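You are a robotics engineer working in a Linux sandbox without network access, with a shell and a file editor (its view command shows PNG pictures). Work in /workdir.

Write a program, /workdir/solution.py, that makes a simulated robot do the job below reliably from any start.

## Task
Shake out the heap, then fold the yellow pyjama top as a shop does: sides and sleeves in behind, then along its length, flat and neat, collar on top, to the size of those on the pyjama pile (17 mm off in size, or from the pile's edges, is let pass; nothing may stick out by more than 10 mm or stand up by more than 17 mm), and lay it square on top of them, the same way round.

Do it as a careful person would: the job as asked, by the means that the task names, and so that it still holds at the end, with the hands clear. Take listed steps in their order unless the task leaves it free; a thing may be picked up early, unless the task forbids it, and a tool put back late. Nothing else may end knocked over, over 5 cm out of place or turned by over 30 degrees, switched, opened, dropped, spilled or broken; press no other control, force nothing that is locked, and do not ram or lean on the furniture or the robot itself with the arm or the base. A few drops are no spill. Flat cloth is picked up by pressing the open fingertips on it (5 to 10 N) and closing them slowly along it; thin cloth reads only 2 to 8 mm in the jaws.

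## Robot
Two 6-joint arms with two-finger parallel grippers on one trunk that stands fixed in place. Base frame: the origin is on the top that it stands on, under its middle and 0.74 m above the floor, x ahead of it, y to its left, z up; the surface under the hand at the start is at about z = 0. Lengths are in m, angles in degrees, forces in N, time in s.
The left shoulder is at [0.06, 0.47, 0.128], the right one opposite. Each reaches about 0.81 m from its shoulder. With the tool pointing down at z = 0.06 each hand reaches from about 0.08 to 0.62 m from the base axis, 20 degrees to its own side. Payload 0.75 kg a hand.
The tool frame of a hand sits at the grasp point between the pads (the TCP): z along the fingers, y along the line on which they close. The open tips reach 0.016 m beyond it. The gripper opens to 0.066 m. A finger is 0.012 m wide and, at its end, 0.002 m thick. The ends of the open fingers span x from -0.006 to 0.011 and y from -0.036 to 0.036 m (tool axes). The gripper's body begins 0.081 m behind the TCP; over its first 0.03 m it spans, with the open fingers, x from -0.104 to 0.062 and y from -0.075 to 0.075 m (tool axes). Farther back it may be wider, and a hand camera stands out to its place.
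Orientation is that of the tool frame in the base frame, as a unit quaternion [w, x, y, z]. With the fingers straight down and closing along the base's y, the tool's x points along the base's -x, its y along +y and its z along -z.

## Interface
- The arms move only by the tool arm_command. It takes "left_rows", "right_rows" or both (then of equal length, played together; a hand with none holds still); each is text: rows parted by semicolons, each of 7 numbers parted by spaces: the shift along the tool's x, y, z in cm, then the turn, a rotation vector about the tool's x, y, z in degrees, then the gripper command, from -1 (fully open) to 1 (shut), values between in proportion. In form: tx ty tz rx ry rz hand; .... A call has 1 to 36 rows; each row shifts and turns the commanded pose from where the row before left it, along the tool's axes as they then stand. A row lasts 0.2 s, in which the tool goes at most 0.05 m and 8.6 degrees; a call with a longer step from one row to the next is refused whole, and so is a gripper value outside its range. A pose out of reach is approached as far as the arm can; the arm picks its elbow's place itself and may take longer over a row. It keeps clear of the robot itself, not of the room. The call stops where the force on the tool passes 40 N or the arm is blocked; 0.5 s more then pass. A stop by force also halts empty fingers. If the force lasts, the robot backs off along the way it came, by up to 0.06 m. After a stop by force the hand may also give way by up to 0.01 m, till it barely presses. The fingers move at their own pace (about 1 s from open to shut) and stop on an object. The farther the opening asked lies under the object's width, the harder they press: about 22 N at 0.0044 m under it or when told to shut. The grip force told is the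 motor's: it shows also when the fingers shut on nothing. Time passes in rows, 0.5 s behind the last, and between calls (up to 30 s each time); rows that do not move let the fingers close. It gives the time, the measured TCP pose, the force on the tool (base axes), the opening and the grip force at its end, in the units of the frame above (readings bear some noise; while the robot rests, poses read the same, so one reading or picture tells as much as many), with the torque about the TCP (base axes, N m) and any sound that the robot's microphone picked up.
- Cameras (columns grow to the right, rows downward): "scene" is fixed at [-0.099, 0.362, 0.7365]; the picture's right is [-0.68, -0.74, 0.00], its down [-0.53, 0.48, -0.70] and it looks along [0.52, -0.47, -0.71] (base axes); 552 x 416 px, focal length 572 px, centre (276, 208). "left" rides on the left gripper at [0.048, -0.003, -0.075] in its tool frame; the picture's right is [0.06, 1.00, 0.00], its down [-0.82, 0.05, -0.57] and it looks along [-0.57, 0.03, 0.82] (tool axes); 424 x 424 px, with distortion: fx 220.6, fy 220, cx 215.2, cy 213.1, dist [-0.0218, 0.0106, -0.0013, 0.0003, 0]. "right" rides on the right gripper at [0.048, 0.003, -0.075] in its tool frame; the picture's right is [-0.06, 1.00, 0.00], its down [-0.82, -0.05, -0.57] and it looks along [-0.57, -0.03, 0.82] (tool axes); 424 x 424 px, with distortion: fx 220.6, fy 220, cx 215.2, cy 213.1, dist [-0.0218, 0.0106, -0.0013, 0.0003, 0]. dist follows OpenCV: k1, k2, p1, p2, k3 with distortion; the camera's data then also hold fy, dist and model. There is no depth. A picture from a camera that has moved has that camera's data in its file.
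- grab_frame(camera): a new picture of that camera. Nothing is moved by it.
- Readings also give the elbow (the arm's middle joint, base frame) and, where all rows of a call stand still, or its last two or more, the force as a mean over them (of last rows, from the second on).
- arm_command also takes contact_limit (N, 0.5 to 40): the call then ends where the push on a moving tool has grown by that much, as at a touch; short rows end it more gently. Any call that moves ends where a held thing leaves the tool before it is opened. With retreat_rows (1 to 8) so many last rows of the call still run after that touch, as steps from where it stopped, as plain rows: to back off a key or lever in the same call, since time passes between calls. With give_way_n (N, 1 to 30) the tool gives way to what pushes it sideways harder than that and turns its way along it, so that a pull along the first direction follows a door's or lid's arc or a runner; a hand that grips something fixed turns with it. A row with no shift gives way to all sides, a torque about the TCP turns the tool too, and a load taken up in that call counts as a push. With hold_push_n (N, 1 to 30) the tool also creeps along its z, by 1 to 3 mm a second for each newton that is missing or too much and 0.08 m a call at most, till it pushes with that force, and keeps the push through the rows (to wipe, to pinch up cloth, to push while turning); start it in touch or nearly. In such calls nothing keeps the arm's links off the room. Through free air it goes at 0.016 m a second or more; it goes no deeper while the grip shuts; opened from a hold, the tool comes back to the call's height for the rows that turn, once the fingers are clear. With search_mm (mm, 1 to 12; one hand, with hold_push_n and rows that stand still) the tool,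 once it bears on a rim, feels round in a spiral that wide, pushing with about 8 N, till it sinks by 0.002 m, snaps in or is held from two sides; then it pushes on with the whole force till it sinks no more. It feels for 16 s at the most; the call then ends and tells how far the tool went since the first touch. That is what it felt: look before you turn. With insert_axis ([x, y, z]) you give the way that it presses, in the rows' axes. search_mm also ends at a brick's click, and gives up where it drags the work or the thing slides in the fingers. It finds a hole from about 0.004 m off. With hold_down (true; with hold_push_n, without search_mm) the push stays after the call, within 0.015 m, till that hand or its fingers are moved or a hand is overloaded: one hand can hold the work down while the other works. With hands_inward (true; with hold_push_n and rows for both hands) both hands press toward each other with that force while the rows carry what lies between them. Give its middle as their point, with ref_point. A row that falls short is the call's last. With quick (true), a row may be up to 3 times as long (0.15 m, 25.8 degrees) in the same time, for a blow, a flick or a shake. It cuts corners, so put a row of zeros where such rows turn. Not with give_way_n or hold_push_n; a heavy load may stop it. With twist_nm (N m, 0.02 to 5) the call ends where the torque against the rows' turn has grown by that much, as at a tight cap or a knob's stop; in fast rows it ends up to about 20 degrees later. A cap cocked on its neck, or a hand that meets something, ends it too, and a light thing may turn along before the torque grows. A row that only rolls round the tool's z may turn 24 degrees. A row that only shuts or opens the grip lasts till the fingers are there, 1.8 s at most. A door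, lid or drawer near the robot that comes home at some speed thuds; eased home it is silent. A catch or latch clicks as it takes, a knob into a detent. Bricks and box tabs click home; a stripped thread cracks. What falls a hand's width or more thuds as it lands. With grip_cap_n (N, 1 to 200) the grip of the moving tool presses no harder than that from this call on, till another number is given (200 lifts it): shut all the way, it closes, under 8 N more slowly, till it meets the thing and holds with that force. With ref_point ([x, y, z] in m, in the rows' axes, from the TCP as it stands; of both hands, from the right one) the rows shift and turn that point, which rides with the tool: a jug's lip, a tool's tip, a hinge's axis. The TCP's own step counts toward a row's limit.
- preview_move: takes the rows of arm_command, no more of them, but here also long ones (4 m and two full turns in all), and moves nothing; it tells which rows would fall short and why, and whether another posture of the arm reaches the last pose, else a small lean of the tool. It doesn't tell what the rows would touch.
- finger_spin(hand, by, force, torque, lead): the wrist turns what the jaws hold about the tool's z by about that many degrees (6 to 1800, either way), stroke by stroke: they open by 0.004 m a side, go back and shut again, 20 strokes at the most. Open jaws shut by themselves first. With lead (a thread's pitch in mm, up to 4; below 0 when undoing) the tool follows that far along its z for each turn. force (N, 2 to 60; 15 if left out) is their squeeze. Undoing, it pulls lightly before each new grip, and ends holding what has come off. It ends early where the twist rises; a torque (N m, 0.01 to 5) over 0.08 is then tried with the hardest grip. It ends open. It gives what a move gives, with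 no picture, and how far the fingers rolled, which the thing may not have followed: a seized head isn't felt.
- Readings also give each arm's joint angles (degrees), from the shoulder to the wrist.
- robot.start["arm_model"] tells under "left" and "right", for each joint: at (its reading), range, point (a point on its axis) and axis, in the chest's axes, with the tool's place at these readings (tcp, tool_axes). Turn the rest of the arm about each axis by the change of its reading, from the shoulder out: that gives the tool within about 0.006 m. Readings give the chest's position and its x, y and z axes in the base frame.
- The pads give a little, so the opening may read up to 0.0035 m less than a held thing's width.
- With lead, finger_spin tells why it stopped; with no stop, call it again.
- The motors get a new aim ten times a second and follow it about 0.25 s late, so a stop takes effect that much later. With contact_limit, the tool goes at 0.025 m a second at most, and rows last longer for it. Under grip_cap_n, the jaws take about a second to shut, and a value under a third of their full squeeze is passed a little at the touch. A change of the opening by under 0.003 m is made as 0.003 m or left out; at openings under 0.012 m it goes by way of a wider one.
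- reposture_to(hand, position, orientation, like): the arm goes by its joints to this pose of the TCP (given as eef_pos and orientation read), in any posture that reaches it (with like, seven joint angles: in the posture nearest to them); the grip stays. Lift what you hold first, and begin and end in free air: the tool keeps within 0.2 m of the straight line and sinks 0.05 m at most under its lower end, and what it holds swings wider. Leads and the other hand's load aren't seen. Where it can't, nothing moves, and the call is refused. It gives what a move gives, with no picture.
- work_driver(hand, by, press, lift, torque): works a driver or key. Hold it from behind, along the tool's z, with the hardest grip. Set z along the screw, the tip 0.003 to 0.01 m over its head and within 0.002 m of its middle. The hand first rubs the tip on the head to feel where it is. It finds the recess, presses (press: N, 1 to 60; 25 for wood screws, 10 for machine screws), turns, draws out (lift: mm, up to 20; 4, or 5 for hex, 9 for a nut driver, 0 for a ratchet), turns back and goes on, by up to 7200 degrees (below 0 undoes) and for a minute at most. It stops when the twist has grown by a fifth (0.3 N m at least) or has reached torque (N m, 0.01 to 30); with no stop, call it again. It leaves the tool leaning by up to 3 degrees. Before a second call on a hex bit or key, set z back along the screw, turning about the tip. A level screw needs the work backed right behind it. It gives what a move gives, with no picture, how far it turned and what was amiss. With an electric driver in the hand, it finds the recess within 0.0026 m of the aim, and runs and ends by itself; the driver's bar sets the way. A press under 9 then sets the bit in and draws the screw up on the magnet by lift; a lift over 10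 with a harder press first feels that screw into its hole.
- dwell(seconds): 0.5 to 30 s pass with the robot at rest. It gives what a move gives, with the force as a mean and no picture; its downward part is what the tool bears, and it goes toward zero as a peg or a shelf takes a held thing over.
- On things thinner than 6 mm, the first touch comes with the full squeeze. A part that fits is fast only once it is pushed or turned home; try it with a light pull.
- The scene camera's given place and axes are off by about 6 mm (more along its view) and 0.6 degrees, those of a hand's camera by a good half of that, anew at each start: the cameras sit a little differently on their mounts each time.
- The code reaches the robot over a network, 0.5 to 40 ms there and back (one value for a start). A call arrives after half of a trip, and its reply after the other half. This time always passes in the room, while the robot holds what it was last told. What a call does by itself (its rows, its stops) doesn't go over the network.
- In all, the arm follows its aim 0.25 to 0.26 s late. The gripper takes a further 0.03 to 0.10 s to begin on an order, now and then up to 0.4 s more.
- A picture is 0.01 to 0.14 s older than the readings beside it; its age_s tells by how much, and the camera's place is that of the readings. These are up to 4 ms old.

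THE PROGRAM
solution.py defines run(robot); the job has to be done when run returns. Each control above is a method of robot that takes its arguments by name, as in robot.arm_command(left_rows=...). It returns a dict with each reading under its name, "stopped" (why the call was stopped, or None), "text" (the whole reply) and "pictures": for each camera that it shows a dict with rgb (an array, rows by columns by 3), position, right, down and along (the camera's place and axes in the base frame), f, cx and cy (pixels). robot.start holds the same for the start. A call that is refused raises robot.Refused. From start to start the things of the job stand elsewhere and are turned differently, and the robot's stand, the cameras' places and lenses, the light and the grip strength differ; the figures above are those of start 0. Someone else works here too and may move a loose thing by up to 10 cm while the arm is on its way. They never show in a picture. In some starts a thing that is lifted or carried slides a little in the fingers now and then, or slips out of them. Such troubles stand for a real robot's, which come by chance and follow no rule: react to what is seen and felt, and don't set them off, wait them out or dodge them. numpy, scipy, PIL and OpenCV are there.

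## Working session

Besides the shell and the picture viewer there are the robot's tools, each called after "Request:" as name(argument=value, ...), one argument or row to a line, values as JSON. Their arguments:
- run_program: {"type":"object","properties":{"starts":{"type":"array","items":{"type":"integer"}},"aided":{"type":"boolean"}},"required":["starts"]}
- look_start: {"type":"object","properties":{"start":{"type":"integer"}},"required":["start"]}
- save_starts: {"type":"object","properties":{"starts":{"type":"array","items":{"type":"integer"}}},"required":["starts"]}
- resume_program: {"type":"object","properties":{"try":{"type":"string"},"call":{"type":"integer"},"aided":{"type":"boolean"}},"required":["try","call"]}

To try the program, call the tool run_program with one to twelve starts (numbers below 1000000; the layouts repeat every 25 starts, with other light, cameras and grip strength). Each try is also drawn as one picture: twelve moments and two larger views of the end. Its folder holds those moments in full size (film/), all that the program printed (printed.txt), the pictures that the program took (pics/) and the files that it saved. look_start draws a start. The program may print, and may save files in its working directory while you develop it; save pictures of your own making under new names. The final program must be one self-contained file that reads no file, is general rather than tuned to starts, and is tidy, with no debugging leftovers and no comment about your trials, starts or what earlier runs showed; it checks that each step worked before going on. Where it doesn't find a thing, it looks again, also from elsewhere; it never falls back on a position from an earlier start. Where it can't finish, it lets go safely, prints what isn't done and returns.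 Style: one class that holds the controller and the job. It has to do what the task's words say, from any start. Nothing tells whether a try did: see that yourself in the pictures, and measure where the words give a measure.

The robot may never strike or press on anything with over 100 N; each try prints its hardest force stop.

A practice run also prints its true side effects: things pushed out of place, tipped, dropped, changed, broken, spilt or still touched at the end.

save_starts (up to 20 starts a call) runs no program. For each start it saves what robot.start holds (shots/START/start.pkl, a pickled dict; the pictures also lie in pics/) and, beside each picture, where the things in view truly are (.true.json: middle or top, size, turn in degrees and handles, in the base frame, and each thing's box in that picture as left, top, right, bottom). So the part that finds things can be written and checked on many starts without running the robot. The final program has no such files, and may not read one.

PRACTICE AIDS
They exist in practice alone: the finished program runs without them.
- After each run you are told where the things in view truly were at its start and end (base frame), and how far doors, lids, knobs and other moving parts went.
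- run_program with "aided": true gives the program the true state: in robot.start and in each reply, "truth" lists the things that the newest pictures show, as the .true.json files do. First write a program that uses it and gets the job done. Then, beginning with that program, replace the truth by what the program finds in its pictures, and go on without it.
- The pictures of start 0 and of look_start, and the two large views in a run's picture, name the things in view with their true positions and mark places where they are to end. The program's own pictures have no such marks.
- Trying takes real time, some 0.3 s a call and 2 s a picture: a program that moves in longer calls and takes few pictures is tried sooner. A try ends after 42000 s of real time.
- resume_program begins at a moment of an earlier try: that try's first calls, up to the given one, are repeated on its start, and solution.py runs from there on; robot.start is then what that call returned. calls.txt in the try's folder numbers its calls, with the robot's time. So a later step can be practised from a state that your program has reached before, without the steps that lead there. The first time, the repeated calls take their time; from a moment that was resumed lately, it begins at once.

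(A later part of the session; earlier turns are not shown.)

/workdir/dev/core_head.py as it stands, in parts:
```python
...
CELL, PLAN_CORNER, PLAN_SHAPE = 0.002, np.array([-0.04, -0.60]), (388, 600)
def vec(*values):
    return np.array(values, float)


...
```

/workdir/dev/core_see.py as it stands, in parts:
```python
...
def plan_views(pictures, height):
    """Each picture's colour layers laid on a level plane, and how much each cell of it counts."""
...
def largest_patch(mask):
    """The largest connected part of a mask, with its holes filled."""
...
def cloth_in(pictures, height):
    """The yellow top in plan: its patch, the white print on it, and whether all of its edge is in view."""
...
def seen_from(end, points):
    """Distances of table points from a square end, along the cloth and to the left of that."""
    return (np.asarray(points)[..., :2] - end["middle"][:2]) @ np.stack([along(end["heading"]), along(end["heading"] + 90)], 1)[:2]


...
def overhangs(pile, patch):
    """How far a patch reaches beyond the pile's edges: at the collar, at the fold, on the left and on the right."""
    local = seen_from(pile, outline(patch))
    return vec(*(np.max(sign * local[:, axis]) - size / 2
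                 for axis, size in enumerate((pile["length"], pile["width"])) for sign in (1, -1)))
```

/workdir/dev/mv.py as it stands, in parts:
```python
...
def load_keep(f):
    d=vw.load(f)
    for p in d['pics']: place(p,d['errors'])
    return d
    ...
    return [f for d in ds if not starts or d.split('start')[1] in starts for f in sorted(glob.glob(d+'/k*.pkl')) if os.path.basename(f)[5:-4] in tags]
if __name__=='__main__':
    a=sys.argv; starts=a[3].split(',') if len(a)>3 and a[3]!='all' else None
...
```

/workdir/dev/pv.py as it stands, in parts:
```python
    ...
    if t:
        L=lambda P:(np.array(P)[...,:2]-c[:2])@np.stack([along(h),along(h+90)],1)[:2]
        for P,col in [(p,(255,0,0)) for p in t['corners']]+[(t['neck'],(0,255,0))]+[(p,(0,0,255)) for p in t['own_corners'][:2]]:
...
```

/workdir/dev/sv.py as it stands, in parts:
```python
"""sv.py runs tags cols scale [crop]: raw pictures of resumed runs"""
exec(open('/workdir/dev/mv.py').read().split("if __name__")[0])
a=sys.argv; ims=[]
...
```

View /workdir/pics/w.png

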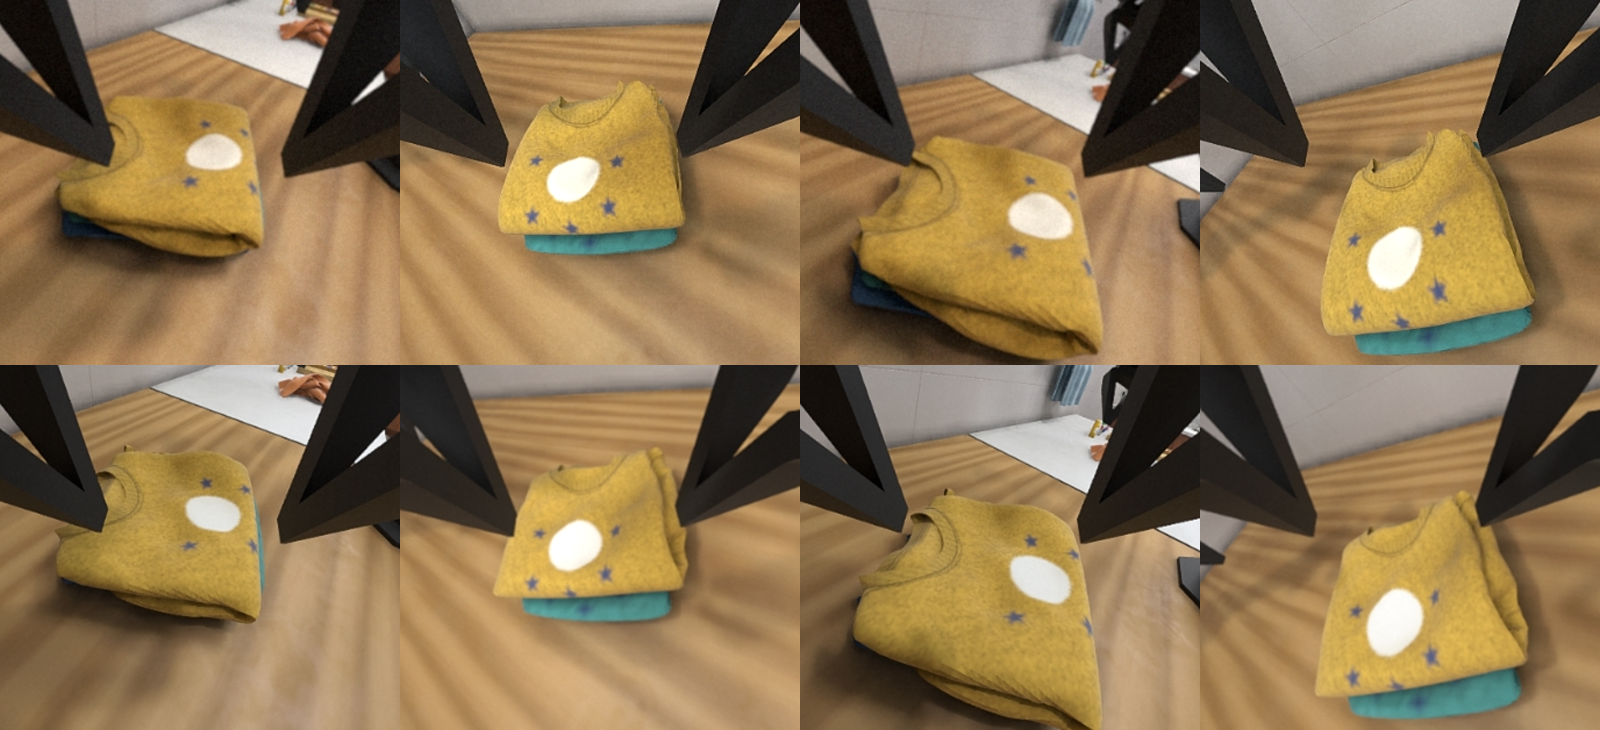

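View /workdir/pics/v.png

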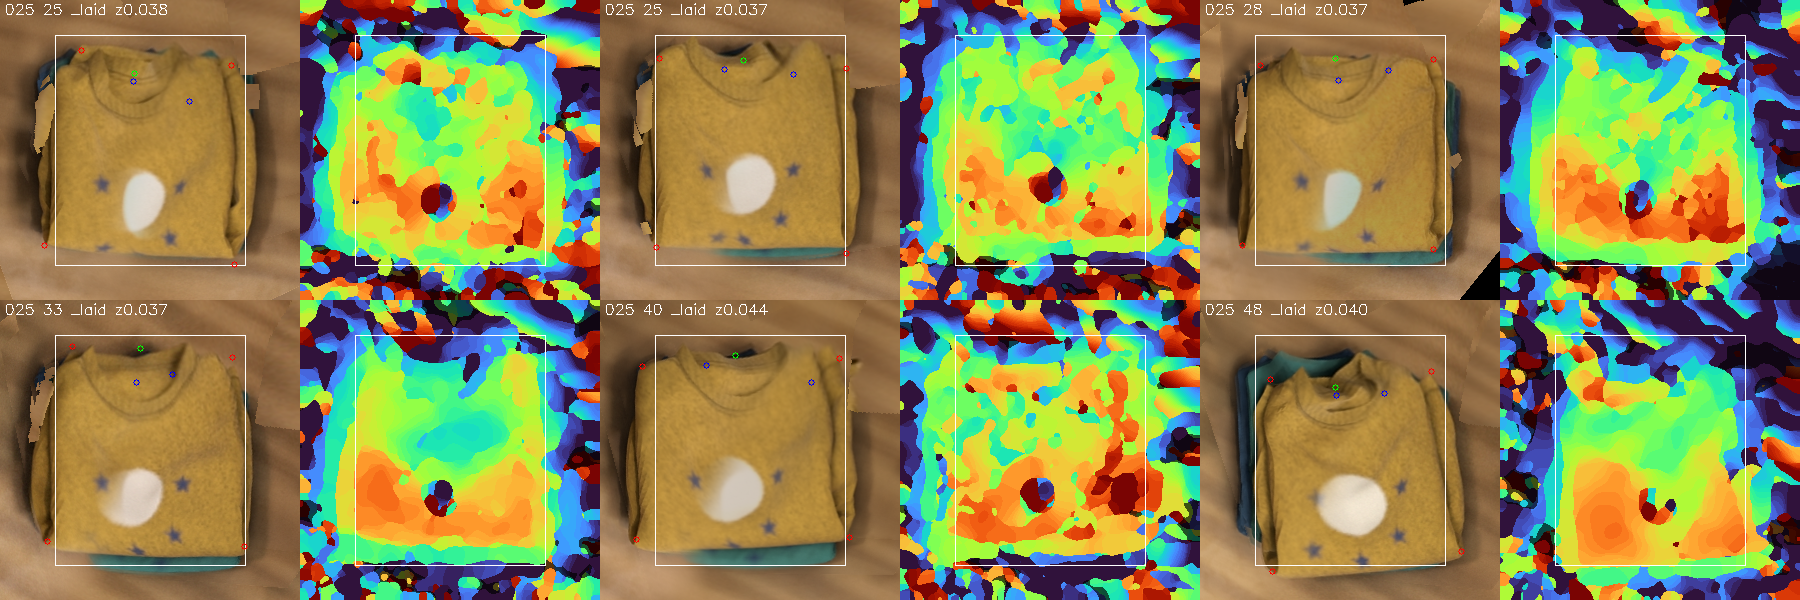

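```bash
cd /workdir; cat > dev/lays.py <<'E'
"""numbers of every lay on the pile"""
exec(open('/workdir/dev/mv.py').read().split("if __name__")[0])
import re
def hull(pics,c,h,zs):
    occ=np.zeros(PLAN_SHAPE,bool)
    for z in zs:
        layers,weights=plan_views(pics,z); ok=weights>0
        bare=((np.maximum(layers[...,0],layers[...,2])<0.5)&ok).sum(0)
        occ|=(bare==0)&(ok.sum(0)>=2)
    return largest_patch(occ)
for dd in sorted(glob.glob(f'/workdir/runs/{sys.argv[1]}_start*'),key=lambda d:int(d.split('start')[1])):
    L=open(dd+'/log.txt').read().split('\n')
    for i,l in enumerate(L):
        m=re.search(r'KEEP (\d+) laid',l)
        if not m: continue
        d=load_keep(glob.glob(dd+'/k%03d_*'%int(m[1]))[0]); est=d['pile']
        c,h=d['piles'][True] if d['piles'] else (est['middle'],est['heading']-90); pile=dict(middle=vec(*c[:2],0),heading=h+90,length=.229,width=.189)
        pk=eval([x for x in L[:i] if 'SEE_PACK' in x][-1].split('SEE_PACK ')[1].replace('array','np.array'))
        ks=[k for k in range(i) if 'g_lay_o' in L[k]][-1]
        tips=lambda line:[np.array(t.split(),float) for t in re.findall(r' [lr] \[([^\]]*)\]',line)]
        end=[seen_from(pile,t) for t in tips(L[ks-1])]; zs=[t[2] for t in tips(L[ks-1])]
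        kp=[k for k in range(i) if 'PINCH lay_on' in L[k]][-2:]
        held=[seen_from(pk,tips(L[k-1])[0]) for k in kp]
        mm=lambda a:' '.join('%4d'%round(1000*x) for x in np.ravel(a))
        H=overhangs(pile,hull(d['pics'],c,h,(0.04,0.048,0.056,0.064,0.072)))
        t=d['truth']; C=seen_from(pile,np.array(t['corners'])) if t else np.zeros((4,2))
        print(dd.split('start')[1],'L',mm(pk['length']),'hem',mm(pk['hem']),'held',mm(held),'end',mm(end),'z',mm(zs),'| est',mm(seen_from(pile,est['middle'])),'| hull',mm(H),'| plan',mm(overhangs(pile,cloth_in(d['pics'],0.056)['patch'])),'| fold',mm(np.sort(C[:,0])[:2]))
E
python3 dev/lays.py 025; python3 dev/mv.py 025 sides 25,28,33 4 1.3 "(0.08,0.62,-0.22,0.32)"
```

```text
25 L  231 hem  200 held  177  -64  172   52 end   71   74   72  -59 z   56   59 | est    3    1 | hull    0   -9   20   10 | plan   -7   -8   20   10 | fold -115  -96
25 L  233 hem  193 held  171  -58  166   54 end   66   68   63  -60 z   55   57 | est    4   -1 | hull    0  -18   20   30 | plan   -1  -18   20   14 | fold -104  -97
27 L  229 hem  188 held  161  -58  160   49 end   54   71   64  -53 z   56   60 | est    5    1 | hull   -3  -15   20   11 | plan   -8  -14   20   13 | fold -104  -91
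27 L  230 hem  184 held  157  -58  155   50 end   52   68   53  -51 z   58   55 | est    4    2 | hull   -6  -24   23   20 | plan  -10  -23   18   10 | fold  -94  -94
28 L  229 hem  190 held  162  -68  164   65 end   57   76   59  -72 z   60   55 | est   -3   -1 | hull   -8  -15   18   10 | plan  -11  -13   19    7 | fold  -99  -95
29 L  243 hem  174 held  148  -66  146   61 end   23   80   28  -62 z   54   55 | est   -8    4 | hull  -42   15   19    5 | plan  -43   13   13    6 | fold -125 -108
30 L  235 hem  187 held  158  -57  158   58 end   49   67   55  -63 z   56   61 | est    2    1 | hull   -2  -19   21    8 | plan   -6  -17   21    8 | fold -100  -96
30 L  241 hem  176 held  148  -55  149   58 end   33   66   39  -64 z   56   57 | est    1    1 | hull  -21  -21   21    9 | plan  -28  -17   22   11 | fold  -99  -94
32 L  236 hem  180 held  165  -72  156   62 end   49   82   43  -68 z   55   57 | est   -4    0 | hull   12   63 -307  330 | plan  -17  -14   18    1 | fold  -98  -97
32 L  239 hem  179 held  159  -62  153   65 end   42   73   40  -73 z   56   57 | est   -4    0 | hull   -8  -10    7   17 | plan   -8   -9    2   18 | fold  -99  -85
33 L  227 hem  192 held  164  -68  164   54 end   52   77   56  -57 z   59   54 | est   -7    1 | hull   -3  -12   23    7 | plan   -7  -11   24    7 | fold  -96  -91
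36 L  239 hem  170 held  141  -64  143   66 end   29   71   32  -69 z   63   59 | est    1    0 | hull   -5  -26   19   57 | plan   14  -22   19   37 | fold  -85  -75
39 L  225 hem  199 held  183  -50  174   62 end   73   52   69  -77 z   57   58 | est   -5   -4 | hull   -8  -10   22    0 | plan  -13   -8   22    1 | fold -101  -80
40 L  235 hem  197 held  170  -70  172   57 end   53   85   60  -53 z   60   59 | est   -2    7 | hull   -1  -19   28   42 | plan   -6  -14   29   21 | fold  -90  -88
48 L  242 hem  179 held  156  -67  153   60 end   37   76   36  -66 z   53   55 | est   -7   -1 | hull  -18   10   -2   17 | plan  -23   12    0   17 | fold -122 -101
```

View /workdir/pics/v.png

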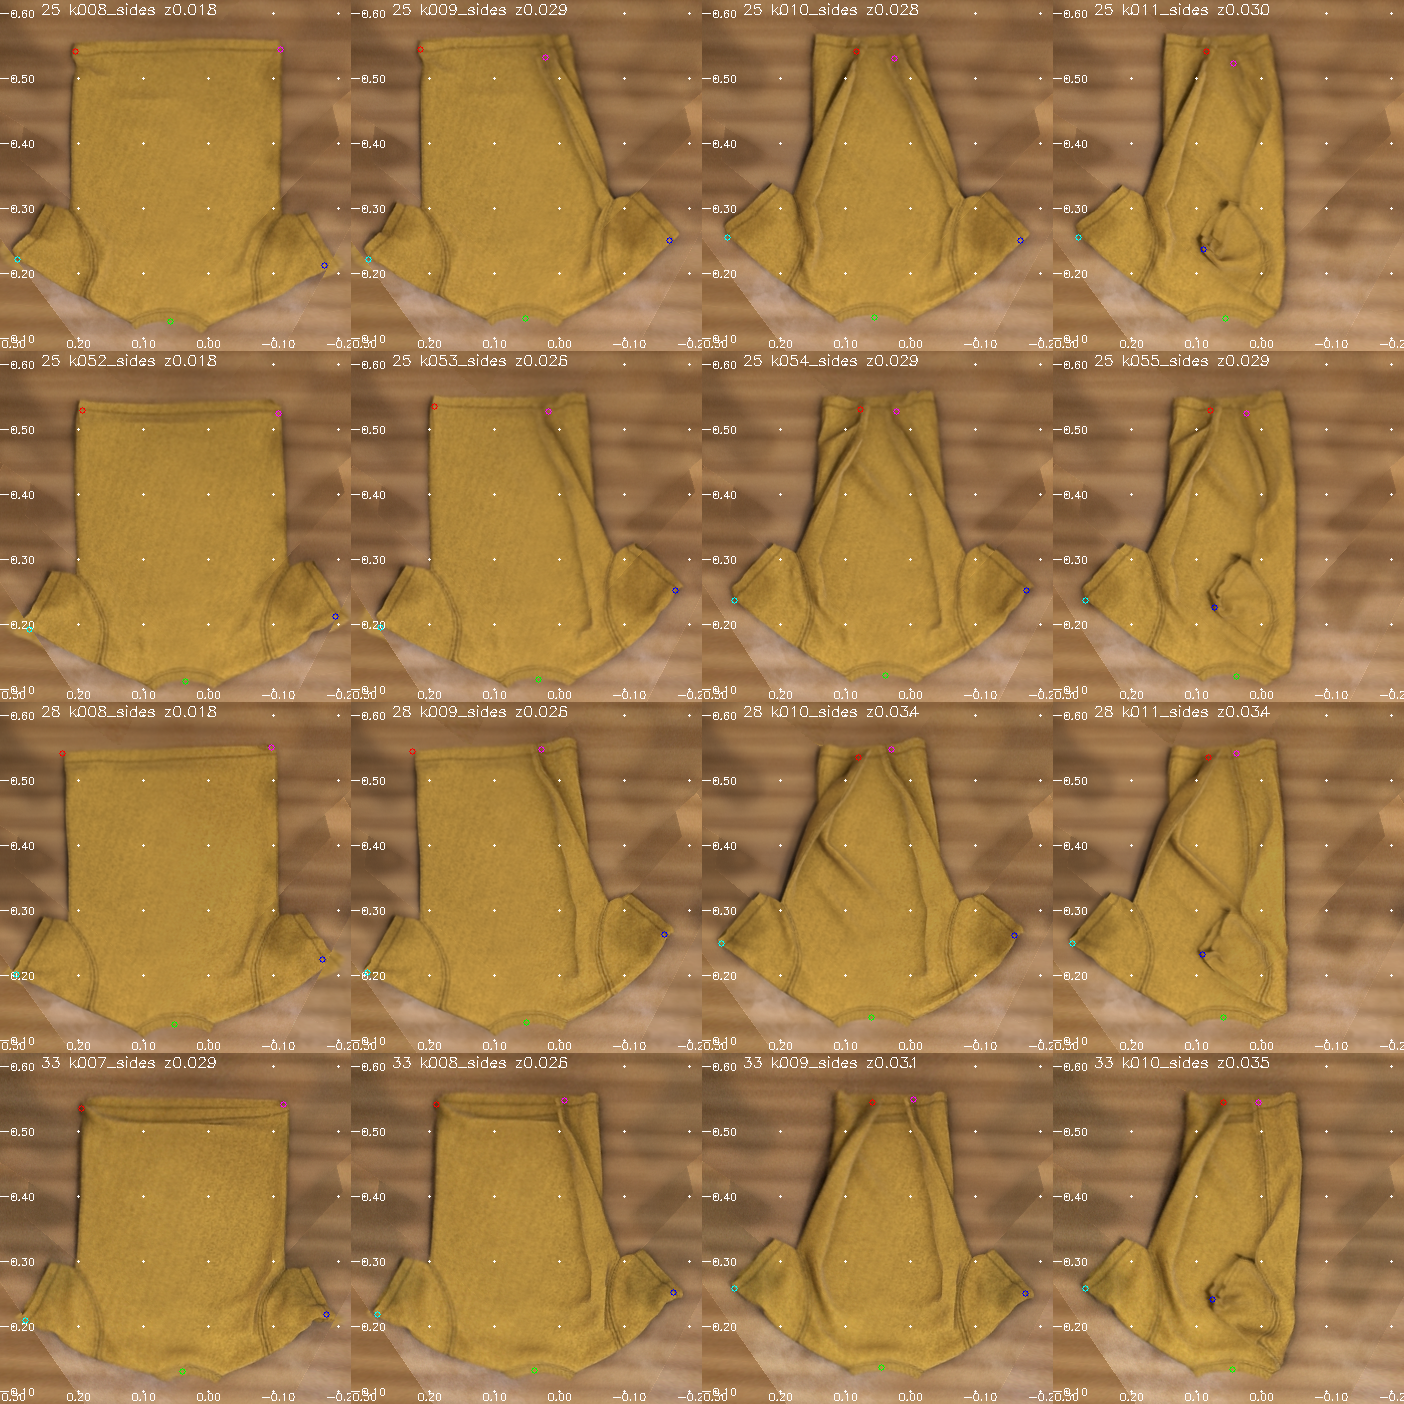

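```bash
cd /workdir/dev; wc -l *.py; cat mk; cat core_head.py; cat v7.py; cat devrun.py; cat tail.py
```

```text
    40 ba.py
    36 ba2.py
    53 ba3.py
   221 core_arm.py
   220 core_arm_v3.py
    90 core_cam.py
   256 core_head.py
   104 core_plan.py
   218 core_see.py
    99 devrun.py
    16 e1.py
    37 e2.py
    41 e3.py
    59 e4.py
    78 e5.py
    24 fake.py
    90 fake2.py
    11 gv.py
    35 hm.py
   642 job.py
   225 job_cloth.py
   223 job_cloth_v5.py
    31 job_pile.py
    27 lays.py
   197 lib0.py
    21 mv.py
    37 push.py
    26 pv.py
    13 sv.py
    10 tail.py
    26 tl.py
    23 tri.py
     4 v0.py
     4 v1.py
     6 v2.py
     6 v3.py
     7 v4.py
     7 v5.py
     7 v6.py
     7 v7.py
    47 vw.py
   180 x1.py
   209 x2.py
   183 x3.py
   210 xp.py
    12 xp2.py
  4118 total
#!/bin/bash
cd /workdir/dev; cat core_head.py core_cam.py core_see.py core_plan.py job.py "$@" > ../solution.py
"""Shakes out a crumpled pyjama top, folds it as a shop does and lays it on the pile."""
import collections
import contextlib
import itertools
import math

import cv2
import numpy as np
from scipy.ndimage import map_coordinates
from scipy.optimize import least_squares
from scipy.spatial.transform import Rotation

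cv2.setNumThreads(1)

HANDS = ("left", "right")
SIDE, OTHER = {"left": 1.0, "right": -1.0}, {"left": "right", "right": "left"}
UP = np.array([0.0, 0.0, 1.0])

# The arms: link lengths, the kink of the upper arm, joint ranges.
SHOULDER = {"left": np.array([0.06, 0.47, 0.128]), "right": np.array([0.06, -0.47, 0.128])}
UPPER_ARM, FOREARM, WRIST, KINK = 0.3059, 0.30, 0.20, 11.31
JOINT_LOW = np.array([-175.0, -104.0, 2.0, -175.0, 8.0, -175.0])
JOINT_HIGH = np.array([175.0, 70.0, 178.0, 175.0, 126.0, 175.0])
JOINT_SIGN = {"left": np.array([-1, 1, 1, -1, 1, -1]), "right": np.ones(6)}
TIP, FULL_OPENING, PRESS, MOST_ROLL = 0.016, 0.066, 7.0, 164.0
# Boxes (x, y and z ranges in tool axes) that enclose fingers, rail, camera mount and wrist.
GRIPPER = np.array([[(-0.012, 0.012), (-0.04, 0.04), (-0.08, 0.0)],
                    [(-0.035, 0.062), (-0.075, 0.075), (-0.112, -0.078)],
                    [(-0.125, 0.03), (-0.035, 0.035), (-0.17, -0.08)],
                    [(-0.04, 0.04), (-0.04, 0.04), (-0.24, -0.11)]])
GRIPPER_POINTS = np.vstack([np.stack(np.meshgrid(*(np.linspace(*r, n) for r, n in zip(box, (4, 4, 3)))), -1).reshape(-1, 3)
                            for box in GRIPPER])

# The workplace: walls ahead and on the left, the camera mast at the origin.
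WALL_X, WALL_Y, ELBOW_LIMIT, MAST_RADIUS, FOOT_RADIUS = 0.735, 0.60, 0.515, 0.06, 0.115
PILE_TOP, RIM = 0.042, 0.012  # The rounded rim of a folded top does not show in its top's colour.

# The top, laid flat: the width of its body, its least length, and the least reach of an uncurled sleeve from its middle.
BODY_WIDTH, FLAT_LENGTH, SLEEVE_REACH = 0.325, 0.42, 0.224
MOON_AREA = 0.0015  # So much white shows only where the front lies up.
# Folds come out wider, and the front comes out shorter once it lies on top, than they are aimed.
HEM_ALLOWANCE, SLEEVE_ALLOWANCE, FOLD_ALLOWANCE = 0.010, 0.016, 0.014
EXTRA_LENGTH, SHORTENING = 0.011, 0.017

# Ways to pinch: how far within the edge the inner fingertip presses, the opening, the tilt,
# and whether the outer finger sweeps the cloth to the inner one.
Pinch = collections.namedtuple("Pinch", "depth opening tilt sweep")
CUFF_PINCH, EDGE_PINCH, CORNER_PINCH = Pinch(0.019, 0.038, 0, False), Pinch(0.026, 0.04, 4, True), Pinch(0.04, 0.064, 22, True)
CORNER_SKEW, CORNER_BACK, UNTWIST, TAUT, LANDING, PULL, BRUSH, LAY_LEVEL = 45.0, 0.0, 0.75, 0.008, 0.015, 0.005, 0.04, 0.016
OPENING_PINCH = Pinch(0.032, 0.046, 6, True)
ATTEMPTS, LEEWAY = 5, 0.017

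# The plan view of the table: rows run along x, columns along y.
CELL, PLAN_CORNER, PLAN_SHAPE = 0.002, np.array([-0.04, -0.60]), (388, 600)


def vec(*values):
    return np.array(values, float)


def unit(v):
    return np.asarray(v, float) / (np.linalg.norm(v) + 1e-12)


def heading_of(v):
    return math.degrees(math.atan2(v[1], v[0]))


def along(heading):
    return vec(math.cos(math.radians(heading)), math.sin(math.radians(heading)), 0.0)


def wrapped(degrees):
    return (degrees + 180.0) % 360.0 - 180.0


def turn(axis, degrees):
    return cv2.Rodrigues(unit(axis) * math.radians(degrees))[0]


def rotvec(R):
    return Rotation.from_matrix(R).as_rotvec()


def tool_axes(yaw, lean=0.0, toward=None):
    """Fingers down, closing across `yaw`, then leant so that they point toward a heading."""
    down = turn(UP, yaw) @ np.diag([-1.0, 1.0, -1.0])
    return turn(along((yaw if toward is None else toward) - 90.0), lean) @ down


def outward(hand, p):
    """Heading from the hand's shoulder to a point."""
    return heading_of(np.asarray(p)[:2] - SHOULDER[hand][:2])


def forward_kinematics(hand, q):
    """TCP, tool axes, and a point and the direction of every joint's axis."""
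    ahead, across = along(q[0]), along(q[0] + 90.0)
    upper, fore = math.radians(q[1] + KINK), math.radians(q[1] + q[2])
    elbow = SHOULDER[hand] + UPPER_ARM * (math.sin(upper) * ahead + math.cos(upper) * UP)
    forearm = math.sin(fore) * ahead + math.cos(fore) * UP
    wrist = elbow + FOREARM * forearm
    rolled = tool_axes(q[0], 180.0 - q[1] - q[2]) @ turn(UP, q[3])
    R = rolled @ turn((0, 1, 0), q[4]) @ turn(UP, q[5])
    points = np.array([SHOULDER[hand], SHOULDER[hand], elbow, wrist, wrist, wrist])
    return wrist + WRIST * R[:, 2], R, points, np.array([UP, across, across, forearm, rolled[:, 1], R[:, 2]])


def inverse_kinematics(hand, p, R):
    """Joint angles for a pose; where the arm is too short, those of the stretched arm."""
    w = p - WRIST * R[:, 2] - SHOULDER[hand]
    d = np.clip(np.linalg.norm(w), 0.05, UPPER_ARM + FOREARM - 1e-6)
    upper = math.degrees(math.atan2(math.hypot(w[0], w[1]), w[2])
                         - math.acos((UPPER_ARM ** 2 + d * d - FOREARM ** 2) / (2 * UPPER_ARM * d)))
    bend = 180.0 - math.degrees(math.acos((UPPER_ARM ** 2 + FOREARM ** 2 - d * d) / (2 * UPPER_ARM * FOREARM)))
    M = tool_axes(heading_of(w), 180.0 - upper - bend).T @ R
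    wrist = np.degrees([math.atan2(M[1, 2], M[0, 2]), math.acos(np.clip(M[2, 2], -1, 1)), math.atan2(M[2, 1], -M[2, 0])])
    return vec(heading_of(w), upper - KINK, bend + KINK, *wrist)


def elbow_y(hand, q):
    return SHOULDER[hand][1] + UPPER_ARM * math.sin(math.radians(q[1] + KINK)) * math.sin(math.radians(q[0]))


def off_the_wall(hand, q):
    """Joint angles with the upper arm brought forward until the elbow clears the wall."""
    while elbow_y(hand, q) > ELBOW_LIMIT and q[1] < -KINK:
        q = q + (0, 1, -1, 0, 0, 0)
    return q


def feasible(hand, p, R, margin=1.0):
    """Whether the arm reaches the pose with room at its joints, clear of walls, mast and table."""
    q = inverse_kinematics(hand, p, R)
    if q[2] < KINK + 12 + 8 * margin or abs(q[3]) > 120:
        return False
    if np.any(q < JOINT_LOW + 4 + 3 * margin) or np.any(q > JOINT_HIGH - 4 - 3 * margin):
        return False
    if elbow_y(hand, q) > ELBOW_LIMIT - 0.008 * margin:
        return False
    body = GRIPPER_POINTS @ R.T + p
    low = body[body[:, 2] < 0.16]
    return (body[:, 0].max() < WALL_X - 0.015 and body[:, 1].max() < WALL_Y - 0.02 and body[48:, 2].min() > 0.012
            and np.all(np.hypot(low[:, 0], low[:, 1]) > np.interp(low[:, 2], (0.03, 0.085, 0.1), (MAST_RADIUS, 0.048, 0.025)))
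            and np.all(np.linalg.norm(low[:, :2] - SHOULDER[hand][:2], axis=1) > FOOT_RADIUS))


def leant_into_reach(hand, p, R, margin=1.0, roll=None):
    """The orientation nearest to R, leaning along the arm, in which the hand reaches p; the wrist goes on from `roll`."""
    axis = along(outward(hand, p) - 90.0)
    for lean in sorted(range(-60, 101, 2), key=abs):
        leant = turn(axis, lean) @ R
        wanted = inverse_kinematics(hand, p, leant)[5]
        wanted = wanted if roll is None else roll + wrapped(wanted - roll)
        leant = leant @ turn(UP, np.clip(wanted, -MOST_ROLL, MOST_ROLL) - wanted)
        if feasible(hand, p, leant, margin):
            return leant
    raise RuntimeError(f"the {hand} hand cannot reach {np.round(p, 2)}")


def clearance(pose_a, pose_b):
    """Distance between two grippers."""
    nearest = np.inf
    for (p, R), (q, S) in ((pose_a, pose_b), (pose_b, pose_a)):
        local = ((GRIPPER_POINTS @ R.T + p - q) @ S)[:, None]
        outside = np.maximum(0.0, np.maximum(GRIPPER[:, :, 0] - local, local - GRIPPER[:, :, 1]))
        nearest = min(nearest, np.linalg.norm(outside, axis=2).min())
    return nearest


def between(pose_a, pose_b, share):
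    return (pose_a[0] + share * (pose_b[0] - pose_a[0]),
            pose_a[1] @ cv2.Rodrigues(share * rotvec(pose_a[1].T @ pose_b[1]))[0])


def rows_between(pose_a, pose_b, pace, degrees):
    return max(1, math.ceil(np.linalg.norm(pose_b[0] - pose_a[0]) / pace),
               math.ceil(np.degrees(np.linalg.norm(rotvec(pose_a[1].T @ pose_b[1]))) / degrees))


def reaching(hand, tips, R, roll=None):
    """The TCP pose that puts the fingertips at a point, leaning from R no more than the arm needs."""
    for _ in range(2):
        R = leant_into_reach(hand, tips - TIP * R[:, 2], R, roll=roll)
    return tips - TIP * R[:, 2], R


def pinch_axes(spots, depth=0.0, tilt=0.0, goals=None):
    """For each hand's (spot, direction of closing), the least leaning axes that keep the hands apart.

    The hands can go on by `depth` that way, and tilt so that the rear fingertip is the lower.
    With goals, (place, turn about the vertical), the wrists keep room to get there.
    """
    choices = []
    for hand, (place, closing) in spots.items():
        options = []
        for quarter, skew, lean in itertools.product((-90, 90), (0, -10, 10, -20, 20), range(-50, 51, 5)):
            heading = heading_of(closing) + skew
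            R = turn(along(heading - 90), tilt) @ tool_axes(heading + quarter, lean)
            p = place - TIP * R[:, 2]
            if all(feasible(hand, p + shift, R) for shift in (0.0, depth * along(heading), 0.05 * UP)):
                roll, crowded = inverse_kinematics(hand, p, R)[5], False
                if goals:
                    (goal, twist), other = goals[hand], goals[OTHER[hand]][0]
                    roll = max(abs(roll), abs(roll - twist + outward(hand, goal) - outward(hand, p)))
                    crowded = np.linalg.norm(other - goal) < 0.2 and along(heading + quarter + twist) @ (other - goal) > 0
                options.append((abs(lean) + 1.3 * abs(skew) + 0.2 * abs(roll) + 2 * max(0, abs(roll) - 155) + 60 * crowded, p, R))
        choices.append(options)
    for choice in sorted(itertools.product(*choices), key=lambda choice: sum(option[0] for option in choice))[:4000]:
        if len(choice) == 1 or clearance(choice[0][1:], choice[1][1:]) > 0.03:
            return {hand: option[2] for hand, option in zip(spots, choice)}
    raise RuntimeError("the cloth lies where the hands cannot pinch it")


def upright(R):
    """The axes with the fingers straight down that close in the same direction as R."""
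    return tool_axes(heading_of(R[:, 1]) - 90.0)


def turn_to(direction, heading):
    """The least turn about the vertical that lays a direction along a heading, either way round."""
    return turn(UP, wrapped(2 * (heading - heading_of(direction))) / 2)


def looking_at(hand, p, target, tilt=6.0, roll=0.0):
    """Tool axes that point the fingers from p at a target, rolled about them and tilted back."""
    z = unit(target - p)
    x = -along(outward(hand, p))
    x = unit(x - z * (x @ z))
    return np.stack([x, np.cross(z, x), z], 1) @ turn(UP, roll) @ turn((0, 1, 0), tilt)


def view_pose(hand, p, target):
    """A pose at or near p from which the hand's camera has a target in its free view."""
    for _ in range(60):
        R = looking_at(hand, p, target)
        if feasible(hand, p, R):
            return p, R
        p = p + 0.01 * unit(vec(0.16, 0.34 * SIDE[hand], 0.3) - p)
    raise RuntimeError(f"the {hand} hand cannot look at {np.round(target, 2)}")


def bearing_views(hand, skip, count=13):
    """Poses that look at the table from places, tilts and rolls which differ widely."""
    poses = []
    for k in itertools.count(500 * skip):
        ahead, aside, high, tilt, roll = (0.5 + k * np.sqrt([2, 3, 5, 7, 11])) % 1
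        target = vec(0.3, 0.04, 0.03) if hand == "left" or len(poses) % 2 else vec(0.38, -0.3, 0.0)
        p = vec(0.18 + 0.36 * ahead, SIDE[hand] * (0.42 * aside - 0.05), 0.2 + 0.22 * high)
        R = looking_at(hand, p, target, 25 * tilt - 3, 160 * roll - 80)
        if R[2, 2] < -0.6 and feasible(hand, p, R, 2):
            poses.append((roll, (p, R)))
        if len(poses) == count:
            return [pose for _, pose in sorted(poses, key=lambda item: item[0])]




def variant(s):
    order = [0, 2, 3, 4, 5, 7, 8, 11, 14, 15, 20, 23]
    k = order.index(s % 25) if s % 25 in order else s % 12
    skew, back = ((45.0, 0.0), (65.0, 0.012), (35.0, -0.006))[k % 3]
    return dict(ATTEMPTS=2, LEEWAY=0.022, CORNER_SKEW=skew, CORNER_BACK=back, EXTRA_LENGTH=(0.006, 0.015)[k // 3 % 2], UNTWIST=(0.75, 1.0)[k // 6])

import inspect, os, pickle, time, traceback
TAGS = {"see_heap": "heap", "see_top": "top", "see_sides": "sides", "see_strip": "strip", "see_pack": "pack", "check_stack": "laid", "find_pile": "pile", "find_stack": "final", "see_tangle": "tangle"}
STAGES = ("spread_heap", "shake_open", "lay_by_hem", "lay_across", "smooth_sleeve", "fold_point", "fold_length", "lay_on_pile", "slide", "put_down")


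def caller(names):
    return next((f.function for f in inspect.stack(0) if f.function in names), "?")


def brief(d):
    return {k: np.round(v, 3) if isinstance(v, (float, np.floating, np.ndarray)) else v for k, v in d.items() if k not in ("local", "outline", "patch", "white")} if isinstance(d, dict) else d


class Dev(Job):
    def __init__(self, robot):
        super().__init__(robot)
        self.log, self.t0, self.n, self.last_truth, self.calls = open("log.txt", "a"), time.time(), 0, None, 0
        self.piles = {}
        np.set_printoptions(precision=4, suppress=True, linewidth=250, legacy="1.25")
        for name in ("square_end", "bared", "overhangs", "straight", "way_into_reach"):
            globals()[name] = self.logged(globals().setdefault("_" + name, globals()[name]), name)
        for name in ("see_top", "find_pile", "find_stack", "see_pack"):
            setattr(self, name, self.logged(getattr(self, name), name))
        globals()["print"] = lambda *a, **k: __import__("builtins").print(*a, **k) if k else (self.note("PRINT", *a), __import__("builtins").print(*a))

    def logged(self, f, name):
        def g(*a, **k):
            out = f(*a, **k)
            self.note(name.upper(), brief(out))
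            return out
        return g

    def note(self, *things):
        print(f"[{self.reply['time_s']:.1f} {time.time() - self.t0:.0f} #{self.calls}]", *things, file=self.log, flush=True)

    def see_truth(self, reply):
        for t in reply.get("truth") or []:
            if "yellow" in t["name"]: self.last_truth = t
            elif "folded" in t["name"]: self.piles[t["centre"][2] > 0.02] = (t["centre"], t["yaw"])

    def send(self, paths, **options):
        stopped = super().send(paths, **options)
        self.calls += 1
        self.see_truth(self.reply)
        self.note("  ", len(next(iter(paths.values()))), options or "", *(f"{h[0]} {self.tips(h).round(3)} e{(1000 * (self.reading(h)[0] - self.sent[h][0])).round()} F{self.reply[h + '_force']} g{self.gap(h)}" for h in paths), stopped or "")
        if stopped: self.note("STOP", caller(STAGES), stopped)
        return stopped

    def press_and_close(self, hand, *a):
        super().press_and_close(hand, *a)
        self.note("PINCH", caller(STAGES), hand, self.gap(hand))

    def carry(self, *legs, **options):
        super().carry(*legs, **options)
        if caller(STAGES) in ("lay_on_pile", "shake_open"): self.glance(caller(STAGES)[:5])

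    def put_down(self):
        self.note("PUT DOWN", traceback.format_exc()); self.glance("mishap")
        super().put_down()

    def settle(self, hand):
        super().settle(hand); self.calls += 1

    def take(self, camera):
        reply = self.robot.grab_frame(camera=camera); self.calls += 1
        self.see_truth(reply)
        robot, self.robot = self.robot, type("R", (), {"grab_frame": staticmethod(lambda camera: reply)})
        picture = super().take(camera)
        self.robot = robot
        return picture

    def survey(self, *a):
        return self.keep(TAGS.get(caller(TAGS), "x"), super().survey(*a))

    def look_down(self, *a):
        return self.keep(TAGS.get(caller(TAGS), "x"), super().look_down(*a))

    def keep(self, tag, pictures):
        self.n += 1
        pickle.dump(dict(pics=[{k: v for k, v in p.items() if k != "layers"} for p in pictures], truth=self.last_truth, piles=self.piles, errors=self.errors, pile=self.pile, home=self.home), open(f"k{self.n:03d}_{tag}.pkl", "wb"))
        self.note("KEEP", self.n, tag, {k: v for k, v in (self.last_truth or {}).items() if k not in ("name", "box")}, "PILES", self.piles)
        return pictures

    def glance(self, tag):
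        self.keep("g_" + tag, [self.take(c) for c in ("scene",) + HANDS])


def run(robot):
    job = Dev(robot)
    s = int(os.getcwd().split("start")[-1].split("_")[0])
    v = variant(s); globals().update(v); job.note(s, v)
    try:
        job.work(); print("done")
    except (RuntimeError, robot.Refused) as e:
        job.note(traceback.format_exc()); print("failed", e); job.give_up()
    except Exception as e:
        job.note(traceback.format_exc()); print("BUG", e)
    print(s, "real", round(time.time() - job.t0))


def run(robot):
    job = Job(robot)
    try:
        job.work()
        print("The top lies folded on the pile.")
    except (RuntimeError, robot.Refused) as trouble:
        job.give_up()
        print(f"Not done: {job.undone}, and what follows it, since {trouble}.")
```

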